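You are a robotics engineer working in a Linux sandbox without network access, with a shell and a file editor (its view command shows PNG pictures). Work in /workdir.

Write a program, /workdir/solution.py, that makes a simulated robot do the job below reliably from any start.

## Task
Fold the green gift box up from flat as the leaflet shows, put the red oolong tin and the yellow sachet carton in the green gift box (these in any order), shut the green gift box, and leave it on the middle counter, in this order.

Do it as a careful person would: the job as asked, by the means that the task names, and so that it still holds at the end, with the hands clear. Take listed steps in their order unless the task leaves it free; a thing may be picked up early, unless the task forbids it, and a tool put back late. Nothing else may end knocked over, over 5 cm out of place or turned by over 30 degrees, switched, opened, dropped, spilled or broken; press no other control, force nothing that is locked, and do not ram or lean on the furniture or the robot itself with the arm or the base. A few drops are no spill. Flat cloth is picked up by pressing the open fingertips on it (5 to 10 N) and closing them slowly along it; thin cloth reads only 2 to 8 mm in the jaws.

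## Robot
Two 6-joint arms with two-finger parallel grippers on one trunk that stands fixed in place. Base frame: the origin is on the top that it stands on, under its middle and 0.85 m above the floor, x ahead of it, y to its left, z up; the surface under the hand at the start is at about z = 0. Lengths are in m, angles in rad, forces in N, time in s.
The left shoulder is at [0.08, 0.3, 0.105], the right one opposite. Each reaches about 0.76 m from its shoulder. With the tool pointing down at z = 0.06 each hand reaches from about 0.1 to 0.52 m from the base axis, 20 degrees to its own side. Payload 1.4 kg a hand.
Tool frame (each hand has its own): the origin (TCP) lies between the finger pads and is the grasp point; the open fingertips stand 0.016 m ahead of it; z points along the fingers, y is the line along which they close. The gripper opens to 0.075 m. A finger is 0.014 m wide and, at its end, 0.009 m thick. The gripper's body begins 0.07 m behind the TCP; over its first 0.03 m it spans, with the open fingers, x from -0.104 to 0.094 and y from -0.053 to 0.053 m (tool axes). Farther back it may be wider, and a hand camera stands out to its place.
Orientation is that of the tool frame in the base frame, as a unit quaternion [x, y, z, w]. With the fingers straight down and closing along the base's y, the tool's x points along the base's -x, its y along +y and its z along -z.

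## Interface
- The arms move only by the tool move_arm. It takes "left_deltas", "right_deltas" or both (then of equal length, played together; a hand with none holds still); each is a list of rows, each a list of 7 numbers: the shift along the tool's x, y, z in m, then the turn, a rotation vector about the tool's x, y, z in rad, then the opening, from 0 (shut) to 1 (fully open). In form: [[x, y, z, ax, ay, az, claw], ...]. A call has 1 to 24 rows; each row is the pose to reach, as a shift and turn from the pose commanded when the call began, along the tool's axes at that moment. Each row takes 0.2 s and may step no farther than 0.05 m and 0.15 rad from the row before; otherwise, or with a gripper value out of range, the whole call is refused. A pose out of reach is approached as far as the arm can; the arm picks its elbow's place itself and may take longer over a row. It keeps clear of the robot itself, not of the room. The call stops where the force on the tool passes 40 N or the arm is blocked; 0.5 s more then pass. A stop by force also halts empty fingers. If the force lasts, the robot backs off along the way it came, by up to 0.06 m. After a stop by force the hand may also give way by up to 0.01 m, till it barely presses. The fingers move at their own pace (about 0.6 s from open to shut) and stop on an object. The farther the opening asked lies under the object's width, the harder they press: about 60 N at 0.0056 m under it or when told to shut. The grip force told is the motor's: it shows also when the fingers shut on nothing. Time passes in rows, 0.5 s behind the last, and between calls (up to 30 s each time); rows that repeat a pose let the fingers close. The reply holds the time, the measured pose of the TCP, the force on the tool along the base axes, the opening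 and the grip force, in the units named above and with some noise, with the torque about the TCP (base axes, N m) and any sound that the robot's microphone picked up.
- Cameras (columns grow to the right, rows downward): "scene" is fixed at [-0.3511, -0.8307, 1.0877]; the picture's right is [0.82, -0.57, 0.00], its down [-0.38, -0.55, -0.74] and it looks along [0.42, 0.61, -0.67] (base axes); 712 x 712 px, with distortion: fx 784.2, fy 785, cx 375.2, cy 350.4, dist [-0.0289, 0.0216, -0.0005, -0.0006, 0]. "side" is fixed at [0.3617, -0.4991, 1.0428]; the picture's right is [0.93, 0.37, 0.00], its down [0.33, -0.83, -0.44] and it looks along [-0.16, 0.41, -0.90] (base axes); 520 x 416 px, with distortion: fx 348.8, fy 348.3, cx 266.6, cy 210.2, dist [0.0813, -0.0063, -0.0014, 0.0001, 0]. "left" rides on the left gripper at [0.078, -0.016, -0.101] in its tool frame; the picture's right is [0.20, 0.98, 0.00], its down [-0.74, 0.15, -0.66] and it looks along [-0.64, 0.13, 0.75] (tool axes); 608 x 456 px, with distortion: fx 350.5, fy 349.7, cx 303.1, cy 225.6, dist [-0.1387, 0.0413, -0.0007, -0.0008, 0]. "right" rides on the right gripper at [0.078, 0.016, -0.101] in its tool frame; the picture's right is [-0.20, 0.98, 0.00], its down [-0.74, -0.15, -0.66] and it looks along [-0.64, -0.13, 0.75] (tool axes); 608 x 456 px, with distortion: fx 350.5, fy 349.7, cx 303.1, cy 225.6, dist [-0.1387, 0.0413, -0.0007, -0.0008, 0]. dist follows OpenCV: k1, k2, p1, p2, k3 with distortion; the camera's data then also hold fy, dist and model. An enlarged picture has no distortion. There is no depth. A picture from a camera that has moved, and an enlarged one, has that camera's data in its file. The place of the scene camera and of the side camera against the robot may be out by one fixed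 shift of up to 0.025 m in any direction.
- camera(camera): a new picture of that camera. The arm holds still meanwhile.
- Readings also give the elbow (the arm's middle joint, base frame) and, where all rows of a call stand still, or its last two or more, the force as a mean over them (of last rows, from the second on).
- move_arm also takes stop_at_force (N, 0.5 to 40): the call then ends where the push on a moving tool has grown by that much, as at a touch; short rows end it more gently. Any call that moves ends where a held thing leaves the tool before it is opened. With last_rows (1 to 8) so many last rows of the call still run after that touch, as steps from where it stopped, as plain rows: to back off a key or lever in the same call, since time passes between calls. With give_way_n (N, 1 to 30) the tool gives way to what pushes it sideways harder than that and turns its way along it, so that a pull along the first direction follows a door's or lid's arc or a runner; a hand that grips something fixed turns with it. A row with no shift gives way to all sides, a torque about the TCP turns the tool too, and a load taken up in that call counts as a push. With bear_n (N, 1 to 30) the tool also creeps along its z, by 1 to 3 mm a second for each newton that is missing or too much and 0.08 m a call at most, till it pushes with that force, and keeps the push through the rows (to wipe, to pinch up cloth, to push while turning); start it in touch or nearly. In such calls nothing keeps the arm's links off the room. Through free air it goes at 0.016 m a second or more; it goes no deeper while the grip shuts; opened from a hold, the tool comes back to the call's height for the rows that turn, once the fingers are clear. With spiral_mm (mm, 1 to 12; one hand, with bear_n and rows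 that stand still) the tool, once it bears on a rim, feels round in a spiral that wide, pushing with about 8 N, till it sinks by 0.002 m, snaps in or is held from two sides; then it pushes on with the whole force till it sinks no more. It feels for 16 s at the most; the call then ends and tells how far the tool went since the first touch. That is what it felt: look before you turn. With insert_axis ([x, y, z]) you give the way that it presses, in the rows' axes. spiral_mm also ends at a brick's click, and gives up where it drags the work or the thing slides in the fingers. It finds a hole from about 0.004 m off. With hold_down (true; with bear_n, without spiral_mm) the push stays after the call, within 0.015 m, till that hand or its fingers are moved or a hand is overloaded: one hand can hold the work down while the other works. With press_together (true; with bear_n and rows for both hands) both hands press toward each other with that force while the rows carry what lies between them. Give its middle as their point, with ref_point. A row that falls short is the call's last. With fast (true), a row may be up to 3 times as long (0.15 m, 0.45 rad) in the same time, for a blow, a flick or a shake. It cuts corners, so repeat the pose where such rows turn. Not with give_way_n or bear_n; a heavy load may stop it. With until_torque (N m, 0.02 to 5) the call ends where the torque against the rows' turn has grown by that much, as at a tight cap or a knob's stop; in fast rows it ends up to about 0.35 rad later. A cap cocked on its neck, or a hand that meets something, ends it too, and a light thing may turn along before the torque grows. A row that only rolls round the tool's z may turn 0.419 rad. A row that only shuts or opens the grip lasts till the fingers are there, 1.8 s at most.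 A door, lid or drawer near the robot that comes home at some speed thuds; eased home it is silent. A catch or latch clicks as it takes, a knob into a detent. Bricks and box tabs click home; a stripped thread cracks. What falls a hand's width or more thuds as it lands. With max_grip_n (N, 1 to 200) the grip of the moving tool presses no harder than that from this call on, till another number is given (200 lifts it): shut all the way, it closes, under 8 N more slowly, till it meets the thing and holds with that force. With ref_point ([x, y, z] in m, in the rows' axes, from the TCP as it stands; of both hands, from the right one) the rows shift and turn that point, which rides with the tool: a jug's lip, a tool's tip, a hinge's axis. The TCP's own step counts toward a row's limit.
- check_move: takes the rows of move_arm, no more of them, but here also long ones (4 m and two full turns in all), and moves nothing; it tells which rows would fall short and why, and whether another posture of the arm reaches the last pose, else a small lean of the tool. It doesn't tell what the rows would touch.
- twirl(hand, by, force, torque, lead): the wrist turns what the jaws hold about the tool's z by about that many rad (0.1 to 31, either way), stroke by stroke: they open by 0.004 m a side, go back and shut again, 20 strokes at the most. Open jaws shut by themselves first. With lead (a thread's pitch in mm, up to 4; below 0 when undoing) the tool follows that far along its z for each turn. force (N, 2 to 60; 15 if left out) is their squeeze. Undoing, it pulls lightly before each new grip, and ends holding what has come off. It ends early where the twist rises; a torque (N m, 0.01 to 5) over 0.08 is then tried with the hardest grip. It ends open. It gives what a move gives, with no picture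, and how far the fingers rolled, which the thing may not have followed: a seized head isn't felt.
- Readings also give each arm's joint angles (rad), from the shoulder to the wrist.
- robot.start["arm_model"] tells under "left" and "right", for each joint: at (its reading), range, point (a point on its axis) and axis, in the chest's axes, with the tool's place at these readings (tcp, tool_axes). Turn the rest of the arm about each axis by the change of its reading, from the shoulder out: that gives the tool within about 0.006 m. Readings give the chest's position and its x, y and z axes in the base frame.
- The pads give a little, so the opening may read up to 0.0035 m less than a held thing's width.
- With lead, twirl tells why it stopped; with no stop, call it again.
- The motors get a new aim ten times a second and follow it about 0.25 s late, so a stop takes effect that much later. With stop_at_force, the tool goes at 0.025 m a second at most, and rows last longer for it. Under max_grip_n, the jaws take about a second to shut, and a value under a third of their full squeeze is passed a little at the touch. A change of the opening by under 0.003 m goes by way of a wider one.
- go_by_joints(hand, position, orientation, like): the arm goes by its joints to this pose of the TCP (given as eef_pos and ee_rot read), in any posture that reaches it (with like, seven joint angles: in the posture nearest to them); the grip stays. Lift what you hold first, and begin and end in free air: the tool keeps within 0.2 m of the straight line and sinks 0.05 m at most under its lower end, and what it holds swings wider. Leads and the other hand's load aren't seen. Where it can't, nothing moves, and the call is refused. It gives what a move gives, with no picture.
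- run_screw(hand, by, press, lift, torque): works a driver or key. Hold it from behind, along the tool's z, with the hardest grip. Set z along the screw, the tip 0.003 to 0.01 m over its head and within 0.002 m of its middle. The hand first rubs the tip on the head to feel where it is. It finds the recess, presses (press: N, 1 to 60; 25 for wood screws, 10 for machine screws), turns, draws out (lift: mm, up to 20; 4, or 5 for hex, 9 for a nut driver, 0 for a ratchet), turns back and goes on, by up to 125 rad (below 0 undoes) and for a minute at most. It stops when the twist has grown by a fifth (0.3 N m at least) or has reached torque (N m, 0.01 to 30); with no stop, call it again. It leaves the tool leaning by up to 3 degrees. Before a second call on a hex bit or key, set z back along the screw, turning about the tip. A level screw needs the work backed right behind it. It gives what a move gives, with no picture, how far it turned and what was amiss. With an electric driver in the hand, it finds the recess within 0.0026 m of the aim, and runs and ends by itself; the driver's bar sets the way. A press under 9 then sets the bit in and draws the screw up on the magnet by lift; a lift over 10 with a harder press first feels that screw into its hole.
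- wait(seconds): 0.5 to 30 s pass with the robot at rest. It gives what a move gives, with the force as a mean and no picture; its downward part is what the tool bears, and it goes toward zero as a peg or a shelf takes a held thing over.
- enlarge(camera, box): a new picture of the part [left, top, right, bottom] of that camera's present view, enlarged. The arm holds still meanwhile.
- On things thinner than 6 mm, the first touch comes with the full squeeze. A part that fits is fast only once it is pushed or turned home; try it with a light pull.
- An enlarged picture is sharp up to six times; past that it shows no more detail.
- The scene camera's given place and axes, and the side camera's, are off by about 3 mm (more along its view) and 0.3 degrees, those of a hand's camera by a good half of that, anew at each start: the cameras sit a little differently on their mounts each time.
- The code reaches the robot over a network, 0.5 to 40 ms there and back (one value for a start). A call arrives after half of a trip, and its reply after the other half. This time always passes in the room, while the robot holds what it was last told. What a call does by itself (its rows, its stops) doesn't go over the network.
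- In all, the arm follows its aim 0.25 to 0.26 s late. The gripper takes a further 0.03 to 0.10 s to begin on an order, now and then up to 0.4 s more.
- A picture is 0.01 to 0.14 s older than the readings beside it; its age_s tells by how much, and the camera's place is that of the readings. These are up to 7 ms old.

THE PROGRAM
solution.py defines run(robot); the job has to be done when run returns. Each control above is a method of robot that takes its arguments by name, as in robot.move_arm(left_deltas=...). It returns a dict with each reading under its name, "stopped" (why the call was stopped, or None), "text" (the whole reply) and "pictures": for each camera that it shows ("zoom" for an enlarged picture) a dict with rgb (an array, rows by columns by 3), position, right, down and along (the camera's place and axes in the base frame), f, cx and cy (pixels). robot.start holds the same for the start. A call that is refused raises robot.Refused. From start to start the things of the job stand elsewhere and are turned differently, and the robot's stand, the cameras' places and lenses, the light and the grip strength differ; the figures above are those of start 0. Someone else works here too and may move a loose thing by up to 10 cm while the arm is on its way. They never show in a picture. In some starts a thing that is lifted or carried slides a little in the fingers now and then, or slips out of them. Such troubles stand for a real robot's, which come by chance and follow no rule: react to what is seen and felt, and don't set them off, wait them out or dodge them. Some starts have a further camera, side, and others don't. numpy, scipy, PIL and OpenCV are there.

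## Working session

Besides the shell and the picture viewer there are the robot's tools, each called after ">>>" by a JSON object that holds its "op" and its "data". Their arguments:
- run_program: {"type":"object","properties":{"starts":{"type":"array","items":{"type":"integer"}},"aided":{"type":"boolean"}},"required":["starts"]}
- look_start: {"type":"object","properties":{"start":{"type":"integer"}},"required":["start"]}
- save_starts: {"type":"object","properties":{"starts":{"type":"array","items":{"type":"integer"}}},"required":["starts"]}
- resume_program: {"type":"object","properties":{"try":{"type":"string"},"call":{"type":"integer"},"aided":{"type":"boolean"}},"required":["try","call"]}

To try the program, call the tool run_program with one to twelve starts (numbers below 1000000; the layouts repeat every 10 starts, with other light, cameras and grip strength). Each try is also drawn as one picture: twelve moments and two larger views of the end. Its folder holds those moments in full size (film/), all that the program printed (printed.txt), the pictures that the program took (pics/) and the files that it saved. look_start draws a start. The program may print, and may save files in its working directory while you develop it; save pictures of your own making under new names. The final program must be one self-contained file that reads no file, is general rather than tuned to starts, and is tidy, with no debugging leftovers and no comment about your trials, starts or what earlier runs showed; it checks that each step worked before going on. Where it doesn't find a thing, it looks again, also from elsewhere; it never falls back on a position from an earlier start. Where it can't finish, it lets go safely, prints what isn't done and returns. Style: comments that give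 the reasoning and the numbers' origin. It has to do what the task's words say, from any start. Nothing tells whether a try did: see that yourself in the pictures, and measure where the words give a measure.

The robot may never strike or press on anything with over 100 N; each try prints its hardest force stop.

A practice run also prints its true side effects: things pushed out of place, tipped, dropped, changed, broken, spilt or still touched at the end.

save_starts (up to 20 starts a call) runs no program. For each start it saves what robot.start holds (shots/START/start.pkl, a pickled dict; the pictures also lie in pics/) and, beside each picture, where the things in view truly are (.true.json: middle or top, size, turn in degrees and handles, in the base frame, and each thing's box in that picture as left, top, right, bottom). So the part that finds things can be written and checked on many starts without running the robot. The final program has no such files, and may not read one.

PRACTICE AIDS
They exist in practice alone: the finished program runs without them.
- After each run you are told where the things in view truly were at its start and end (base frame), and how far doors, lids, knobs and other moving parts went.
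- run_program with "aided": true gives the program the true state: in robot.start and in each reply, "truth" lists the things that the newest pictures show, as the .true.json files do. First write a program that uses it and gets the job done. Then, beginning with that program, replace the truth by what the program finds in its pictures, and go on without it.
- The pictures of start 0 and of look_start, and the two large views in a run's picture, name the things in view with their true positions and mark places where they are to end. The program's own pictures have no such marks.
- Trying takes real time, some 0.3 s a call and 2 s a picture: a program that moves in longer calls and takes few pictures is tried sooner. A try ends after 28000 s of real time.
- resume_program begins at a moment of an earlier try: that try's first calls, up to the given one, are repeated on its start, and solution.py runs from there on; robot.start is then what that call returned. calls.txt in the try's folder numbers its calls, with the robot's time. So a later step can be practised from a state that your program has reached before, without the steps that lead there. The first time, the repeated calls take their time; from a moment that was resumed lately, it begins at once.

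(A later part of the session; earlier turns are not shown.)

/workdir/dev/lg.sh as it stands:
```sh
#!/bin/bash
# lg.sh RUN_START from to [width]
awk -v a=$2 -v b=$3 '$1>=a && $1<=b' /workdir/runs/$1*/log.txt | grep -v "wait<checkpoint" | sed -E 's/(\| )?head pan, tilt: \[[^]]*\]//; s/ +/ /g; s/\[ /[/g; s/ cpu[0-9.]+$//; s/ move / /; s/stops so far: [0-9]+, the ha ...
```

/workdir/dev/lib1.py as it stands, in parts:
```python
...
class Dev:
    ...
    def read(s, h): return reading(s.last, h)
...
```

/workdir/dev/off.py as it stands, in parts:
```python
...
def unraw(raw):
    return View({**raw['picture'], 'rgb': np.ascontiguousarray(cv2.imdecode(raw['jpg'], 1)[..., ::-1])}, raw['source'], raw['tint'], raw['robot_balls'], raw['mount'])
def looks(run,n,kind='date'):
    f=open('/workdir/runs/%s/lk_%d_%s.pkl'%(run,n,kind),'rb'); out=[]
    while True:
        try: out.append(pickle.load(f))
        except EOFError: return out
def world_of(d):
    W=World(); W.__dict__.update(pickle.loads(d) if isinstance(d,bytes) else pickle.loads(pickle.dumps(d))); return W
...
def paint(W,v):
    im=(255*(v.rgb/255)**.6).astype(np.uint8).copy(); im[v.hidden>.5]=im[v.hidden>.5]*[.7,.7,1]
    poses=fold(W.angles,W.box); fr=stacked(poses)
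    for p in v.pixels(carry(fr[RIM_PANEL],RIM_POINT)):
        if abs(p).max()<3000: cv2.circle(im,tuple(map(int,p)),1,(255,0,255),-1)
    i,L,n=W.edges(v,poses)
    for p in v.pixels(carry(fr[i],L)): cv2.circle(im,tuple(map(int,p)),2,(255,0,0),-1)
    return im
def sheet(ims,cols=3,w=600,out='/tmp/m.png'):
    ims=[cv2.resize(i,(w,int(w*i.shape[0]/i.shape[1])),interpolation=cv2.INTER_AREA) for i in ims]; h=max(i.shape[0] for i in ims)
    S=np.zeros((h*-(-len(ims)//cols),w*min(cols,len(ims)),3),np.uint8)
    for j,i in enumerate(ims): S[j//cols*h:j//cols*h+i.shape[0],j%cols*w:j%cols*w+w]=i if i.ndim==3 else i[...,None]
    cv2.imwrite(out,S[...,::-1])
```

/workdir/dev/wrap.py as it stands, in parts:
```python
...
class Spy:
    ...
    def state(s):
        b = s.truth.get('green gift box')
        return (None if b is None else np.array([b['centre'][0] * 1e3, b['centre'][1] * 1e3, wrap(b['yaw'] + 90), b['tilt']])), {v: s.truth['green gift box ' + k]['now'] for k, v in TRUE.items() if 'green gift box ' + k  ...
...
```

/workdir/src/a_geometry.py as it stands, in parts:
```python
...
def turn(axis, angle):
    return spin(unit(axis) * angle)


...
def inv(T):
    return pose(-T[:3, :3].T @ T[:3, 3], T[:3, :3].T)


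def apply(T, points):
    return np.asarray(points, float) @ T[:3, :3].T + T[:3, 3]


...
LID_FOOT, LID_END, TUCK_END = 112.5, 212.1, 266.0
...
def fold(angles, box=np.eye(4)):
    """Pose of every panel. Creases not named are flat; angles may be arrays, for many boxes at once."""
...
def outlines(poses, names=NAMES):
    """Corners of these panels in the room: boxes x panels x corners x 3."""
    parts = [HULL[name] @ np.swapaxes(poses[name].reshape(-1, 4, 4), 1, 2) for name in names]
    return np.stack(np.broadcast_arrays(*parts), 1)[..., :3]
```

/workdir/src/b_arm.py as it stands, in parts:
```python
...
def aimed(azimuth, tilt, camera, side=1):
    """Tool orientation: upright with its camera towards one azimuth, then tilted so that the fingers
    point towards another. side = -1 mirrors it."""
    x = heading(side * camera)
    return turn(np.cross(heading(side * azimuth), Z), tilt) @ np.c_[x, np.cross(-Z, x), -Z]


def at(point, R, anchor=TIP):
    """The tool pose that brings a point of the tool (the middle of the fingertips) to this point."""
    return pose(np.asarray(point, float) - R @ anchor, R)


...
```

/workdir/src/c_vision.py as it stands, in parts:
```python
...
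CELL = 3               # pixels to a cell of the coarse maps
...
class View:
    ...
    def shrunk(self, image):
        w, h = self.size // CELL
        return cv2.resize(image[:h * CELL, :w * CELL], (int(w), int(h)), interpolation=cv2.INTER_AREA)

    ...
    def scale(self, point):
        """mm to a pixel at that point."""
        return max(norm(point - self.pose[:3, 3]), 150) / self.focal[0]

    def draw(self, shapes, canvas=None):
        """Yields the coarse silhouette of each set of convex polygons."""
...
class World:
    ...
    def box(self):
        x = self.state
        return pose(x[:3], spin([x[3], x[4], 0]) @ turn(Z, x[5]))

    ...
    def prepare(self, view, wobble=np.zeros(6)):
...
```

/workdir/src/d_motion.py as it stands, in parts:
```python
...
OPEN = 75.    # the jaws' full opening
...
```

```bash
cd /workdir; for d in runs/096_start* runs/095_start* runs/093_start*; do n=$(grep -m1 "====== shut_lid" $d/log.txt | awk '{print $1}'); [ -z "$n" ] && continue; echo "${d:5:3}:${d: -3} $(awk -v a=$n '$1>=a' $d/log.txt | grep -B3 -A2 -m1 " move shut_lid r2" | sed -E 's/ +/ /g; s/\[ /[/g; s/.*UPDATE.*(err \[[^]]*\]).* (B [0-9()!]+).*(tuck [0-9()!]+).*/\1 \2 \3/; s/.* move shut_lid //; /approach/d' | tr '\n' '|')"; done | cut -c1-250; ls runs/096_start174/pics | awk -F_ '$1>=526 && $1<=556' | grep png | tr '\n' ' '
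```

```text
096:150 err [-6.4 -2.1 -0.3] B 89 tuck 42|r24 F[2 4 6] w39.1 g10 {lid35 tuck116}|r9 F[0 1 6] w44.4 g1 {box259,-24,-18 lid63 tuck109}|r5 F[1 -4 2] w32.4 g1 {box263,-25,-18 lid76 tuck101}|
096:153 err [5.4 0.1 -0.4] B 90 tuck 46|r24 F[-1 -3 1] w39.3 g9 {lid31 tuck116}|r10 F[0 -4 2] w41.0 g1 {lid64}|r5 F[-1 0 -3] w30.6 g0 stopped in row 5 (right hand): the held thing left the tool; the commanded pose is now the measured one {box244,-20,
096:158 err [0.1 2.6 -0.1] B 91 tuck 50|r24 F[-4 -3 0] w42.6 g2 stopped in row 20 (right hand): the held thing left the tool; the commanded pose is now the measured one {box237,-23,-19 lid10 tuck113}|l14 F[-2 -1 -1] w28.2 g0 r14 F[-1 -2 4] w39.8 g2 {
096:159 err [2.7 -3.1 -0.6] B 90 tuck 40|r24 F[-5 -2 0] w42.6 g2 stopped in row 20 (right hand): the held thing left the tool; the commanded pose is now the measured one {B91 lid10 tuck113}|l15 F[2 0 -1] w28.4 g0 r15 F[0 4 4] w39.4 g3 {box256,-24,-18
096:161 err [0.3 -2.9 -0.1] B 92 tuck 42|r24 F[-6 -3 0] w40.0 g1 stopped in row 21 (right hand): the held thing left the tool; the commanded pose is now the measured one {lid16 tuck110}|l14 F[-4 0 -1] w28.3 g0 r14 F[0 2 5] w39.0 g3 {box254,-23,-19 li
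096:162 err [-4.6 1. -0.1] B 89 tuck 43|r24 F[-5 -4 -1] w39.0 g4 stopped in row 19 (right hand): the held thing left the tool; the commanded pose is now the measured one {B90 lid11 tuck116}|l15 F[-2 -1 0] w28.3 g0 r15 F[-1 1 5] w39.6 g2 {box252,-21,-
096:164 err [1.2 1.4 0.1] B 91 tuck 43|r24 F[-3 -2 -1] w42.9 g1 stopped in row 20 (right hand): the held thing left the tool; the commanded pose is now the measured one {B91 lid9 tuck114}|l14 F[-3 0 -1] w28.6 g0 r14 F[0 -1 2] w32.3 g5 {box252,-20,-18
096:165 err [3.7 1.1 0.1] B 88 tuck 40|r24 F[1 2 9] w40.1 g4 {B91 lid26 tuck115}|r11 F[-4 -4 -1] w39.8 g2 stopped in row 5 (right hand): the held thing left the tool; the commanded pose is now the measured one {lid37}|l7 F[3 0 1] w28.3 g0 r7 F[-1 0 6
096:166 err [-3.3 -3. -0.6] B 90 tuck 50|r24 F[0 -1 2] w43.5 g1 stops so far: 1, the hardest at 48 N {B91 lid32 tuck112}|r9 F[0 -3 2] w39.4 g3 stops so far: 1, the hardest at 48 N {lid63}|r5 F[-1 0 -4] w32.0 g0 stops so far: 1, the hardest at 48 N | 
096:167 err [-1.2 -0.2 0.3] B 88 tuck 41|r24 F[1 0 7] w40.9 g4 {B91 lid27 tuck115}|r10 F[-1 0 6] w40.5 g3 {lid63}|r5 F[-1 0 -3] w32.1 g0 stopped in row 5 (right hand): the held thing left the tool; the commanded pose is now the measured one {box252,-
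096:174 err [-3.4 -1.3 -0.1] B 89 tuck 41|r24 F[6 0 7] w40.7 g4 {box235,-13,-17 lid8}|r9 F[-4 -4 16] w41.8 g12 {box234,-12,-18^4 lid36 tuck50}|r5 F[-2 2 14] w36.1 g29 {box234,-12,-18 lid44 tuck43}|
096:179 err [-4.7 -1.7 0.3] B 90 tuck 41|r24 F[5 3 5] w42.1 g1 {B91 lid30 tuck116}|r10 F[1 1 2] w43.1 g3 {box257,-21,-19 lid65 tuck105}|r5 F[0 0 2] w31.9 g0 {lid76 tuck101}|
095:160 err [-4.1 0.1 -0.5] B 91 tuck 42|r24 F[-5 -3 0] w40.4 g1 stopped in row 19 (right hand): the held thing left the tool; the commanded pose is now the measured one {lid10 tuck115}|l15 F[-2 -1 0] w28.3 g0 r15 F[-1 3 5] w39.2 g3 {box255,-25,-18 l
095:161 err [0.8 -1.4 -0.2] B 88 tuck 42|r24 F[2 2 7] w40.2 g3 {B91 lid30 tuck116}|r10 F[-4 -5 -2] w40.2 g3 stopped in row 1 (right hand): the held thing left the tool; the commanded pose is now the measured one |l10 F[-4 0 0] w28.2 g0 r10 F[-3 -6 0]
095:162 err [-3.9 1.8 0.4] B 90 tuck 49|r24 F[0 0 3] w40.0 g5 {lid34 tuck116}|r9 F[0 -1 4] w40.8 g2 {box252,-22,-19 lid66 tuck110}|r5 F[-1 1 -2] w31.0 g0 stopped in row 5 (right hand): the held thing left the tool; the commanded pose is now the measu
095:163 err [6.3 -0.8 0.1] B 87 tuck 43|r24 F[-4 -3 0] w43.8 g2 stopped in row 24 (right hand): the held thing left the tool; the commanded pose is now the measured one {B91 lid24 tuck113}|l11 F[2 0 1] w28.4 g0 r11 F[0 2 3] w40.2 g2 {box247,-22,-18 l
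095:165 err [3. -0.8 -0.5] B 90 tuck 44|r24 F[2 3 8] w40.3 g3 {B91 lid29 tuck114 beR87 wR102}|r10 F[-1 0 6] w41.6 g2 {lid65 tuck111}|r5 F[0 -1 -3] w31.7 g0 stopped in row 5 (right hand): the held thing left the tool; the commanded pose is now the mea
095:166 err [-3.6 -1.9 -0.5] B 90 tuck 39|r24 F[1 1 4] w41.0 g7 {lid33 tuck109}|r10 F[-2 -5 1] w39.1 g2 {box255,-22,-18 lid66}|r5 F[2 0 1] w32.2 g1 {lid76 tuck101}|
095:167 err [-0.8 -0.8 -0.3] B 91 tuck 41|r24 F[-2 -3 0] w39.5 g2 stopped in row 24 (right hand): the held thing left the tool; the commanded pose is now the measured one {lid26 tuck116}|l10 F[-2 0 -3] w28.4 g0 r10 F[0 -3 3] w41.3 g3 {box250,-19,-18 
095:168 err [-6.4 -1.1 -0.7] B 93 tuck 41|r24 F[-3 -3 0] w43.0 g5 stopped in row 20 (right hand): the held thing left the tool; the commanded pose is now the measured one {lid10 tuck113}|l14 F[1 0 1] w28.3 g0 r14 F[0 0 5] w40.6 g2 {lid65 tuck110}|r5 
095:169 err [-4.8 -0.4 0.4] B 88 tuck 42|r24 F[1 2 8] w39.9 g4 {B91 lid29 tuck115}|r10 F[-2 0 5] w40.6 g3 {box253,-21,-19 lid65 tuck110}|r5 F[0 4 0] w31.5 g0 stopped in row 5 (right hand): the held thing left the tool; the commanded pose is now the m
095:174 err [-1.7 -1.1 -0.3] B 86 tuck 41|r24 F[-4 -2 0] w43.0 g1 stopped in row 20 (right hand): the held thing left the tool; the commanded pose is now the measured one {B91 lid11 tuck113}|l14 F[1 -1 0] w28.5 g0 r14 F[-2 2 4] w41.1 g2 {lid67 tuck10
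095:179 err [-7.5 -1.8 0.1] B 92 tuck 47|r24 F[2 2 5] w43.4 g0 {lid33 tuck113}|r9 F[-2 -4 2] w43.9 g2 {box256,-20,-19 lid64 tuck108}|r5 F[1 -1 2] w31.8 g0 {lid76 tuck101}|
093:150 err [-5.5 -1.3 -0.2] B 90 tuck 42|r24 F[-4 -3 0] w42.8 g1 stopped in row 19 (right hand): the held thing left the tool; the commanded pose is now the measured one {box256,-22,-18 lid10 tuck113}|l15 F[-4 -1 -2] w28.4 g0 r15 F[-1 0 4] w40.6 g2 
093:151 err [0.8 -1.6 0.2] B 90 tuck 42|r24 F[-4 -3 1] w43.3 g1 stopped in row 19 (right hand): the held thing left the tool; the commanded pose is now the measured one {B91 lid8 tuck114}|l15 F[0 0 1] w28.3 g0 r15 F[-7 -3 21] w42.5 g12 {box247,-19,-1
093:152 err [6.5 0.3 -0.4] B 90 tuck 40|r24 F[-4 -3 0] w43.2 g1 stopped in row 20 (right hand): the held thing left the tool; the commanded pose is now the measured one {box243,-26,-17 B91 lid10 tuck113}|l15 F[3 1 0] w28.5 g0 r15 F[0 -1 4] w43.4 g6 {
093:153 err [4.5 1.1 -0.2] B 91 tuck 42|r24 F[-1 0 3] w32.7 g13 {lid40 tuck116}|r9 F[-3 -3 2] w39.0 g3 {box247,-24,-17 lid66 tuck110}|r5 F[0 1 -3] w34.3 g0 stopped in row 5 (right hand): the held thing left the tool; the commanded pose is now the mea
093:154 err [-5. 0.1 0. ] B 88 tuck 41|r24 F[0 -1 4] w40.6 g3 {B91 lid29 tuck115}|r10 F[-1 2 4] w40.4 g1 {box257,-20,-17 lid67 tuck105}|r5 F[1 -4 1] w32.3 g0 {lid76 tuck101}|
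093:155 err [12.1 -4.3 -0.1] B 89 tuck 40|r24 F[2 2 6] w43.7 g2 {B91 lid28 tuck113}|r10 F[0 -3 0] w44.6 g2 {box237,-17,-18 lid64 tuck107}|r5 F[-1 1 -3] w30.9 g0 stopped in row 5 (right hand): the held thing left the tool; the commanded pose is now th
093:156 err [8.8 -3.2 -1. ] B 91 tuck 41|r24 F[1 2 7] w39.7 g2 {lid36 tuck112}|r9 F[0 0 3] w41.0 g2 {box244,-22,-19 F91 lid66}|r5 F[1 0 4] w32.1 g1 {lid75 tuck102}|
093:157 err [-4.4 -1.5 0. ] B 90 tuck 43|r24 F[-2 -2 0] w42.5 g2 stopped in row 24 (right hand): the held thing left the tool; the commanded pose is now the measured one {lid23 tuck112 tR88}|l11 F[0 0 0] w28.6 g0 r11 F[-7 -3 19] w39.7 g8 {box252,-13,
093:158 err [0.8 2.1 -0.1] B 92 tuck 40|r24 F[-3 -3 -1] w39.8 g2 stopped in row 24 (right hand): the held thing left the tool; the commanded pose is now the measured one {lid25 tuck113}|l11 F[1 0 0] w28.4 g0 r11 F[-3 2 5] w43.9 g2 {box240,-27,-19 lid
526_zoom.png 536_left.png 537_zoom.png 543_left.png 544_zoom.png 549_zoom.png 552_right.png 553_zoom.png 
```

```bash
cd /workdir; cat > /tmp/v.py <<'E'
import sys
exec(open('/workdir/dev/off.py').read())
ims=[]
for run,n in (('096_start174',528),('096_start164',528),('096_start174',554)):
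    L=looks(run,n)[0]; W=world_of(L['after'])
    for raw in L['views']:
        v=unraw(raw); W.prepare(v); ims.append(paint(W,v))
sheet(ims,cols=2,w=640)
E
grep -m1 -A12 "====== shut_lid" runs/096_start164/log.txt | grep UPDATE | cut -c1-30; python3 /tmp/v.py
```

```text
 521  927.5 UPDATE[sc] fit 0.7
 525  936.6 UPDATE[sc] fit 0.7
 528  940.2 UPDATE[scri] fit 0
```

View /tmp/m.png

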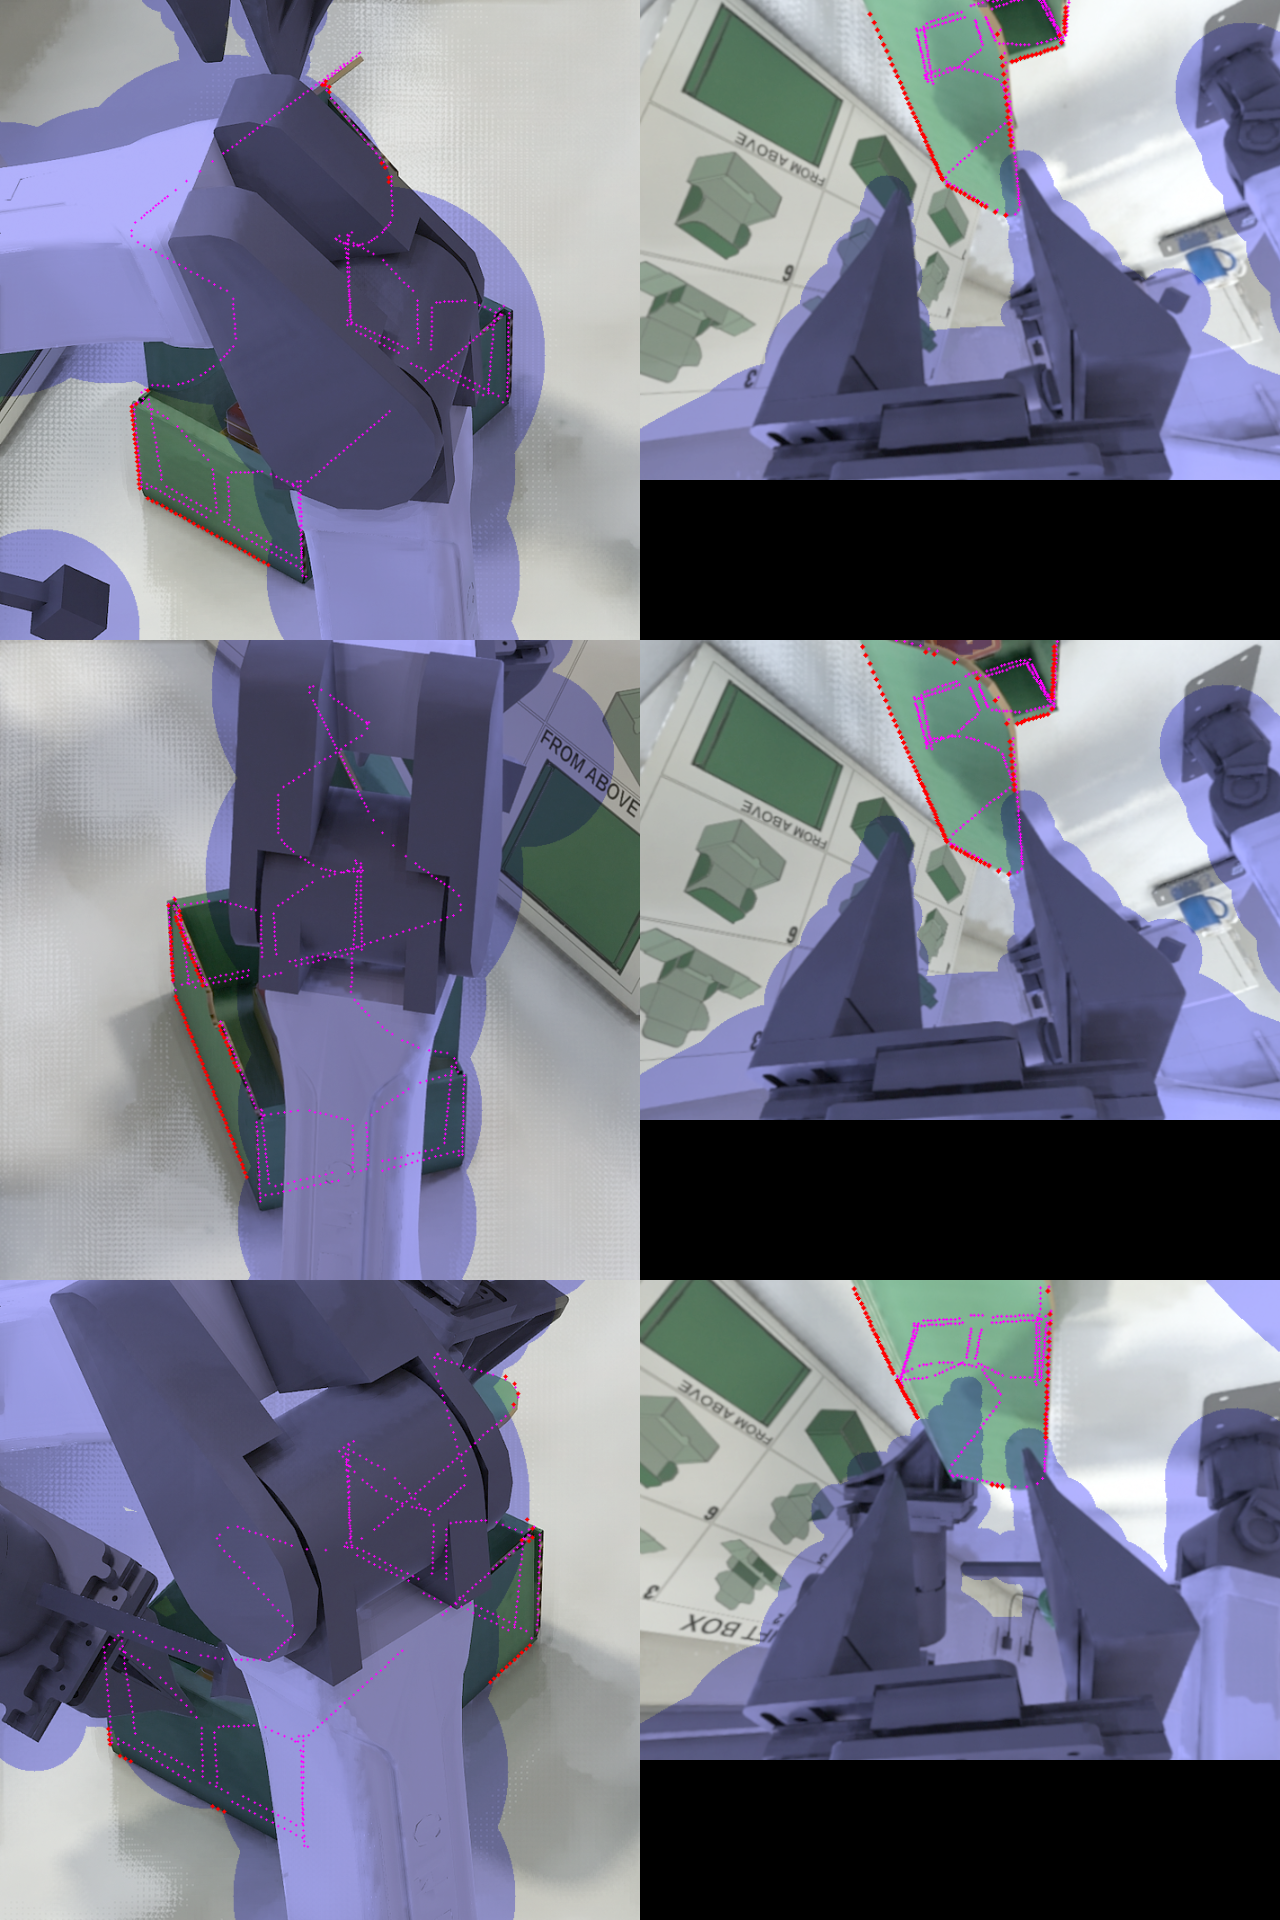

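```bash
cd /workdir; sed -n 14,135p src/c_vision.py; cat > /tmp/v.py <<'E'
import sys
exec(open('/workdir/dev/off.py').read())
L=looks('096_start174',528)[0]; W=world_of(L['after']); v=unraw(L['views'][1]); W.prepare(v)
def astride(lid, tuck, reach, lean, clear):
    poses = fold({'back': 90, 'lid': lid, 'tuck': tuck})
    point, R = apply(poses['tuck'], [LID_END + reach, 0, 0]), turn(Y, lean - lid) @ aimed(270, 24, 90, -1)
    across = R[:, 1] * np.sign(R[0, 1])
    opening = np.clip(apply(inv(poses['lid']), point)[2] / -(across @ poses['lid'][:3, 2]) + clear, 0, OPEN)
    return at(point + across * opening / 2, R), opening
ims=[]
for key in ((0,105,42,11,14),(0,124,42,12,14)):
    T,o=astride(*key); v.pose=W.box@T@v.mount; print(o)
    for lid in (0,8):
        a,b=(next(v.draw(outlines(fold({**W.angles,'back':90,'lid':lid,'tuck':t},W.box)))) for t in (45,112))
        h=v.shrunk(v.hidden); ims.append(np.uint8(np.dstack([a,b,h])*255))
        print(key,lid,((a*(1-b)*(1-h)).sum()*(CELL*v.scale(W.state[:3]))**2).round(),((b*(1-a)*(1-h)).sum()*(CELL*v.scale(W.state[:3]))**2).round())
sheet(ims,cols=2,w=400)
E
python3 /tmp/v.py
```

```text
ENOUGH = 8                      # edge points, 24 mm of edge, that prove or disprove a crease's angle
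# found and lead: the edge points found, and by how many they outnumber the others. shown and missed:
# for each crease, how many of the points that move with it were found, and not.
Fit = collections.namedtuple('Fit', 'agreement found lead shown missed state covariance')


def tint_of(rgb):
    """The camera's colour cast, from the pale surfaces that fill most of a picture."""
    pixels = rgb[::4, ::4].reshape(-1, 3) + 1.
    bright, dull = pixels.max(1), pixels.min(1)
    pale = pixels[(bright < 245) & (dull > 50) & (dull > .7 * bright)]
    return np.median(pale / pale.mean(1, keepdims=True), 0) if len(pale) > 200 else np.ones(3)


def given_pose(picture):
    axes = Rotation.from_matrix(np.c_[picture['right'], picture['down'], picture['along']]).as_matrix()
    return pose(np.array(picture['position']) * 1e3, axes)


class View:
    """One picture, freed of distortion and colour cast, with maps of the colours that matter."""

    def __init__(self, picture, source, tint, robot_balls, mount=None):
        self.source, self.mount = source, mount
        self.focal = np.array([picture['f'], picture.get('fy', picture['f'])])
        self.centre = np.array([picture['cx'], picture['cy']])
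        self.given = given_pose(picture)
        self.joints = None if mount is None else inverse(source, self.given @ inv(mount))[0]
        self.size = np.array(picture['rgb'].shape[1::-1])
        lens = np.array([[self.focal[0], 0, self.centre[0]], [0, self.focal[1], self.centre[1]], [0, 0, 1]])
        maps = cv2.initUndistortRectifyMap(lens, np.array(picture.get('dist', [0] * 5), float), None, lens,
                                           tuple(map(int, self.size)), cv2.CV_32FC1)
        self.rgb = cv2.remap(np.ascontiguousarray(picture['rgb']), *maps, cv2.INTER_LINEAR, borderMode=cv2.BORDER_REPLICATE)
        r, g, b = cv2.split(cv2.GaussianBlur(np.float32(self.rgb), (0, 0), .7) / np.float32(tint) + 4)
        # Ratios of the channels hold in sun and shade alike; half-way up each ramp lies between
        # the thing's colour and the counter's grey or the cut edges' tan. The card's green over red
        # is about 0.4; it throws up to 0.25 on the counter under a raised panel.
        over_red, over_blue = np.log(g / r), np.log(g / b)
        self.chroma = g - r
        ramps = {'box': np.minimum(over_red, 2.2 * over_blue) - .12,
                 'tin': -over_red - 1.5 * np.maximum(over_blue, 0) - .05,
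                 'carton': np.min([over_blue - over_red - .14, 4 * over_blue + 2.2 * over_red, .25 - 3 * over_red], 0)}
        self.colour = {thing: np.clip(ramp / .24, 0, 1) for thing, ramp in ramps.items()}
        self.robot_balls = robot_balls
        self.pose = self.given
        self.hidden = self.weight = None

    def pixels(self, points):
        local = apply(inv(self.pose), points)
        return local[..., :2] / np.maximum(local[..., 2:], 8) * self.focal + self.centre

    def rays(self, pixels):
        rays = np.c_[(pixels - self.centre) / self.focal, np.ones(len(pixels))] @ self.pose[:3, :3].T
        return rays / norm(rays, axis=1, keepdims=True)

    def sample(self, image, pixels, outside=0):
        at_ = np.float32(pixels).reshape(-1, 2)
        at_ = np.pad(at_, ((0, -len(at_) % 256 + 256), (0, 0))).reshape(-1, 256, 2)
        values = cv2.remap(image, at_, None, cv2.INTER_LINEAR, borderValue=outside)
        return values.ravel()[:pixels.size // 2].reshape(pixels.shape[:-1])

    def shrunk(self, image):
        w, h = self.size // CELL
        return cv2.resize(image[:h * CELL, :w * CELL], (int(w), int(h)), interpolation=cv2.INTER_AREA)

    def mask_robot(self):
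        self.hidden = np.zeros(self.size[::-1], np.float32)
        depth = apply(inv(self.pose), self.robot_balls[:, :3])[:, 2]
        for centre, z, r in zip(self.pixels(self.robot_balls[:, :3]), depth, self.robot_balls[:, 3]):
            if z > r + 15 and abs(centre).max() < 3000:
                slant = np.hypot(1, norm((centre - self.centre) / self.focal))
                cv2.circle(self.hidden, tuple(map(int, centre)), int((1.15 * r + 3) * self.focal[0] / z * slant), 1, -1)

    def solid(self, *things):
        """Where these things' colours fill more than a cut edge's width."""
        return cv2.morphologyEx(np.max([self.colour[thing] for thing in things], 0), cv2.MORPH_OPEN, np.ones((9, 9)))

    def scale(self, point):
        """mm to a pixel at that point."""
        return max(norm(point - self.pose[:3, 3]), 150) / self.focal[0]

    def draw(self, shapes, canvas=None):
        """Yields the coarse silhouette of each set of convex polygons."""
        empty = np.zeros(self.size[::-1] // CELL, np.float32) if canvas is None else canvas
        for polygons in np.int32(np.clip(((self.pixels(shapes) + .5) / CELL - .5) * 4, -30000, 30000)):
            canvas = empty.copy()
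            for polygon in polygons:
                cv2.fillConvexPoly(canvas, polygon, 1, shift=2)
            yield canvas

    def overlap(self, shapes, weight, canvas=None):
        """For each set of polygons, the weight that it covers, in mm2."""
        area = (CELL * self.scale(shapes[0].reshape(-1, 3).mean(0))) ** 2
        return area * np.array([drawn.ravel() @ weight.ravel() for drawn in self.draw(shapes, canvas)])

    def evidence(self, thing, doubt=0):
        """+1 where the picture has the thing's colour, -1 where it has not, 0 behind the robot."""
        colour = self.colour[thing]
        return self.shrunk(colour * (1 - doubt) - (1 - colour) * (1 - self.hidden))


def grid(*axes):
    return np.array(list(itertools.product(*axes)), float)


def climb(merit, start, steps, reach=2):
    """Coarse-to-fine search on a grid round the best point so far."""
    best = np.array(start, float)
    for step in steps:
        options = best + grid(*[range(-reach, reach + 1)] * len(best)) * step
        best = options[np.argmax(merit(options))]
    return best


def flats(options, z=0):
    """Poses on the counter from rows of x, y and yaw."""
    T = np.tile(up(z), (len(options), 1, 1))
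    T[:, :3, :3], T[:, :2, 3] = swivel(2, np.radians(options[:, 2])), options[:, :2]
    return T


class World:
57.25177010958181
(0, 105, 42, 11, 14) 0 919.0 512.0
(0, 105, 42, 11, 14) 8 6379.0 0.0
51.98850743450345
(0, 124, 42, 12, 14) 0 568.0 677.0
(0, 124, 42, 12, 14) 8 6623.0 241.0
```

View /tmp/m.png

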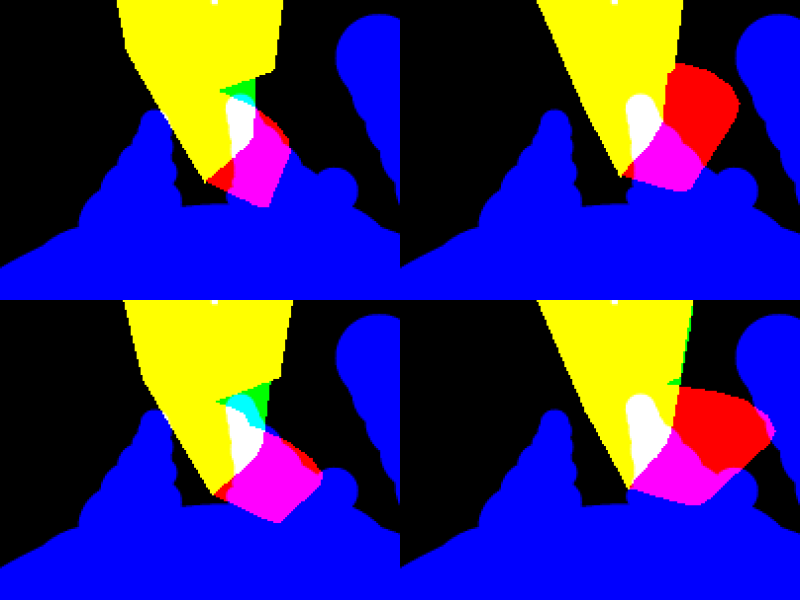

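```bash
cd /workdir; dev/lg.sh 096_start166 256 340 170 | grep -v "face<\|wait wait" | cut -c1-170; dev/lg.sh 096_start150 30 45 200
```

```text
 257 484.3 U[scle] fit 0.91 box [245.6 -38.2 -0.7] err [-3.4 -1.2 0.3] F 89 B 75 tuck 40(50!) feL 80 beL 74 tL 25(18) iL -4(0) beR -12 oR -4(-1)
 258 486.0 ====== raise_side 1 cpu 54
 259 490.0 travel<approach<raise_side l15 F[-4 4 -2] w74.7 g0 {B75}
 261 490.0 U[scle] fit 0.92 box [245.2 -39.3 -0.7] err [-3.8 -2.3 0.3] F 88 B 75 tuck 43(50) feL 79 beL 72 tL 25(18) iL -4(0) beR -12 oR -4(-1)
 262 491.1 approach<raise_side l1 F[3 -2 1] w74.7 g0 
 263 492.5 raise_side l4 F[0 0 4] w74.7 g0 
 264 494.0 raise_side l5 F[-3 4 0] w75.4 g1 
 265 497.8 raise_side l16 F[4 -2 1] w18.2 g1 {oL8 tL66 iL13 oR-0}
 266 499.9 raise_side l8 F[-5 2 18] w1.6 g53 {oL-0 tL76}
 267 504.1 raise_side l18 F[0 10 11] w1.6 g53 {feL87 beL80 oL66 tL31 iL-10}
 269 511.3 raise_side l6 F[0 -4 2] w1.6 g53 {feL84 oL45 tL41 iL1}
 270 513.2 raise_side l7 F[0 -2 -4] w52.3 g0 {oL35}
 273 515.1 U[scle] fit 0.93 box [244.3 -41.8 -1.1] err [-3.7 -1.8 -0.1] F 89 B 74 tuck 50 feL 79(83) beL 81 oL 33 tL 49(39!) iL -7(1!) beR -12
 274 516.6 ====== set_back_upright 1 cpu 55
 275 520.1 travel<approach<set_back_upright l12 F[0 0 2] w0.0 g38 
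 277 520.1 U[scle] fit 0.93 box [244.8 -40.9 -1.3] err [-3.2 -1.9 -0.3] F 89 B 74 tuck 51 feL 79(83) beL 81 oL 33 tL 49(39!) iL -7(1!) beR -12
 278 521.1 approach<set_back_upright l1 F[-4 0 -2] w0.0 g38 
 279 526.1 set_back_upright l22 F[2 0 -2] w0.0 g39 {B90 lid5 wL8}
 280 529.5 set_back_upright l14 F[0 -2 -3] w0.0 g39 {lid2 wL1}
 283 531.7 U[scle] fit 0.91 box [243.8 -40.5 -0. ] err [-3.2 -1.5 -0. ] F 89 B 89 tuck 51 feL 80 beL 81 oL 25(35!) tL 48(39!) iL -8(1!) beR -13
 284 533.1 ====== raise_side 1 cpu 57
 285 537.7 travel<approach<raise_side l18 F[0 -1 1] w52.3 g0 {oL25}
 287 537.7 U[scle] fit 0.91 box [243.2 -40.9 -0.2] err [-3.8 -1.9 -0.2] F 89 B 89 tuck 52 feL 80 beL 81 oL 24 tL 48(39!) iL -7(1) beR -13
 288 538.9 approach<raise_side l1 F[-3 2 -2] w52.3 g0 
 289 540.2 raise_side l4 F[3 7 17] w51.7 g0 
 290 541.6 raise_side l4 F[2 11 12] w44.5 g0 
 291 544.3 raise_side l8 F[1 0 0] w18.1 g0 {oL30 tL50 iL3}
 292 546.4 raise_side l8 F[-1 -3 1] w1.9 g53 {tL54 iL7}
 293 550.6 raise_side l18 F[-3 7 -10] w1.9 g53 {box248,-25,0^7 feL89 beL88 oL86 tL-2 iL-7 oR3}
 295 557.8 raise_side l6 F[0 -4 2] w1.9 g53 {feL86 beL84 oL57 tL20 iL1}
 296 559.8 raise_side l7 F[-3 2 -3] w52.1 g0 {oL47}
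 299 561.8 U[scle] fit 0.75 box [248.5 -22.7 -0. ] err [2.5 1.3 -1. ] TILT6 F 90 B 78 lid 4 tuck 52 feL 82 beL 84 oL 50 tL 8(19!) iL 8(1) beR -14 oR 1 tR 1
 302 566.3 U[sclele] fit 0.86 box [246.4 -24. 0.6] err [0.4 1. -0.4] TILT6 F 90 B 78 tuck 52 feL 83 beL 84 oL 47 tL 15(19) iL 6(1) beR -12 oR 2 tR 1
 303 568.5 ====== set_back_upright 1 cpu 61
 304 570.4 travel<approach<set_back_upright l7 F[-4 2 -1] w0.2 g40 
 306 570.4 U[scle] fit 0.67 box [249.4 -19.4 -1.8] err [3.4 5.6 -2.8] TILT6 F 90 B 78 tuck 50 feL 83 beL 85 oL 49 tL 16 iL 6(1) beR -12 wR -3(0) oR -2(3) tR 1
 307 571.9 approach<set_back_upright l2 F[-5 0 -2] w0.2 g40 
 308 576.4 set_back_upright l20 F[5 -1 1] w0.2 g41 {B90}
 309 579.8 set_back_upright l14 F[-3 0 -4] w0.2 g40 
 312 582.4 U[scle] fit 0.67 box [245.8 -25.1 0.5] err [0.8 -0.1 -0.5] TILT5 F 92 B 87 tuck 48 feL 80(84) beL 84 wL -4(1) oL 51(46) tL 16 iL 6(1) feR -3 beR -13 oR 1 tR 1
 313 584.1 ====== roll_side 1 cpu 63
 314 590.2 travel<approach<roll_side l24 F[2 0 2] w43.7 g0 
 315 591.5 travel<approach<roll_side l4 F[3 -1 2] w43.7 g0 
 317 591.5 U[scle] fit 0.64 box [247.6 -22. -1.1] err [2.6 4. -2.1] TILT5 F 89 B 87 tuck 50 feL 80(84) beL 85 oL 48 tL 16 iL 6(1) feR -3(0) beR -13 oR 1
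 318 592.8 approach<roll_side l1 F[-3 -1 -3] w43.7 g0 
 319 598.1 roll_side l21 F[-3 6 10] w40.3 g1 {box250,-42,-1 feL90 beL90 oL90 tL98 oR0}
 320 599.8 roll_side l6 F[-5 4 14] w32.1 g0  stopped in row 6 (left hand): the force on the tool passed its limit at 48 N  {B87}
 320 599.8 TROUBLE stopped in row 6 (left hand): the force on the tool passed its limit at 48 N  roll_side:1947>follow:1327>move:1075>move_together:1094>send:1127
 322 602.1 let_go<recover<recover l1 F[-5 3 13] w32.0 g0  
 323 604.0 withdraw<let_go<recover<recover l7 F[2 2 -3] w56.7 g0  {feL88 beL86 oL71 tL72}
 324 604.7 let_go<recover<recover r1 F[2 2 1] w2.7 g53  
 325 606.7 withdraw<let_go<recover<recover r7 F[-2 1 -3] w27.7 g0  {F82 feL85}
 326 611.6 travel<park<park_if_possible<let_go<recover<recov l18 F[5 2 2] w56.7 g0  {box243,-47,1 tuck45 feL80}
 327 612.4 go_b travel<park<park_if_possible<let_go<recover<recover l0 F[1 -1 -3] w56.7 g0  
 328 617.4 travel<park<park_if_possible<let_go<recover<recov r20 F[-6 0 -2] w27.7 g0  {tL56}
 329 618.1 go_b travel<park<park_if_possible<let_go<recover<recover r0 F[-6 0 -2] w27.7 g0  
 334 625.0 U[scleri] fit 0.93 box [238.2 -46.5 0.8] err [-3.8 -2.5 -0.2] TILT1 F 82 B 85 tuck 50(45) feL 80 beL 85 oL 51 tL 56 beR -14 oR -4(-0)
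 335 629.0 travel<park<park_if_possible<recover<recover l11 F[0 0 2] w56.7 g0  
 336 632.9 travel<park<park_if_possible<recover<recover r13 F[-7 1 -3] w27.7 g0  
 337 633.9 ====== roll_side 1 cpu 68
 338 639.2 travel<approach<pinch<hold_front<roll_side r20 F[2 -1 2] w27.7 g0  
 340 639.2 U[scri] fit 0.91 box [238.8 -46.3 0.7] err [-3.2 -2.3 -0.3] TILT1 F 82 B 86 tuck 50(45) feL 80 beL 85 oL 51 tL 58 beR -14 oR -4
 30 69.3 CALIBR[ri] fit 0.89 box [91.3 134.5 -6.2] err [-5.7 0.5 -0.2]
 31 75.3 travel<park<get_bearings r24 F[2 0 2] w75.0 g0 
 32 75.3 U[sc] fit 0.80 box [91.1 133.2 -6.2] err [-5.9 -0.8 -0.2]
 33 75.3 LEAFLET (404, np.float64(-38.0), np.float64(384.0)) [(404.5, 184.0)]
 33 75.3 ITEM tin sc (array([300.7, 417.6, 8.5]), 34) ('true', array([303., 415., 9.]), 27.0, 0)
 33 75.3 ITEM carton sc None ('true', array([279., -76., 9.]), 92.0, 0)
 34 79.9 ====== set_aside carton cpu 18
 35 79.9 ITEM carton sc None ('true', array([279., -76., 9.]), 92.0, 0)
 36 83.5 face<locate<set_aside r11 F[0 0 -2] w75.0 g0 
 38 83.5 ITEM carton risc (array([268.9, -72.4, 8.5]), 92) ('true', array([279., -76., 9.]), 92.0, 0)
 39 83.5 ITEM carton sc None ('true', array([279., -76., 9.]), 92.0, 0)
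 40 83.5 ITEM carton sc None ('true', array([279., -76., 9.]), 92.0, 0)
 42 83.5 ITEM carton risc (array([268.9, -72.4, 8.5]), 92) ('true', array([279., -76., 9.]), 92.0, 0)
 43 86.4 travel<park<pick<set_aside l3 F[-5 0 -1] w75.1 g0 
 44 88.8 travel<pick<set_aside r7 F[-3 -3 -2] w75.0 g0 
```

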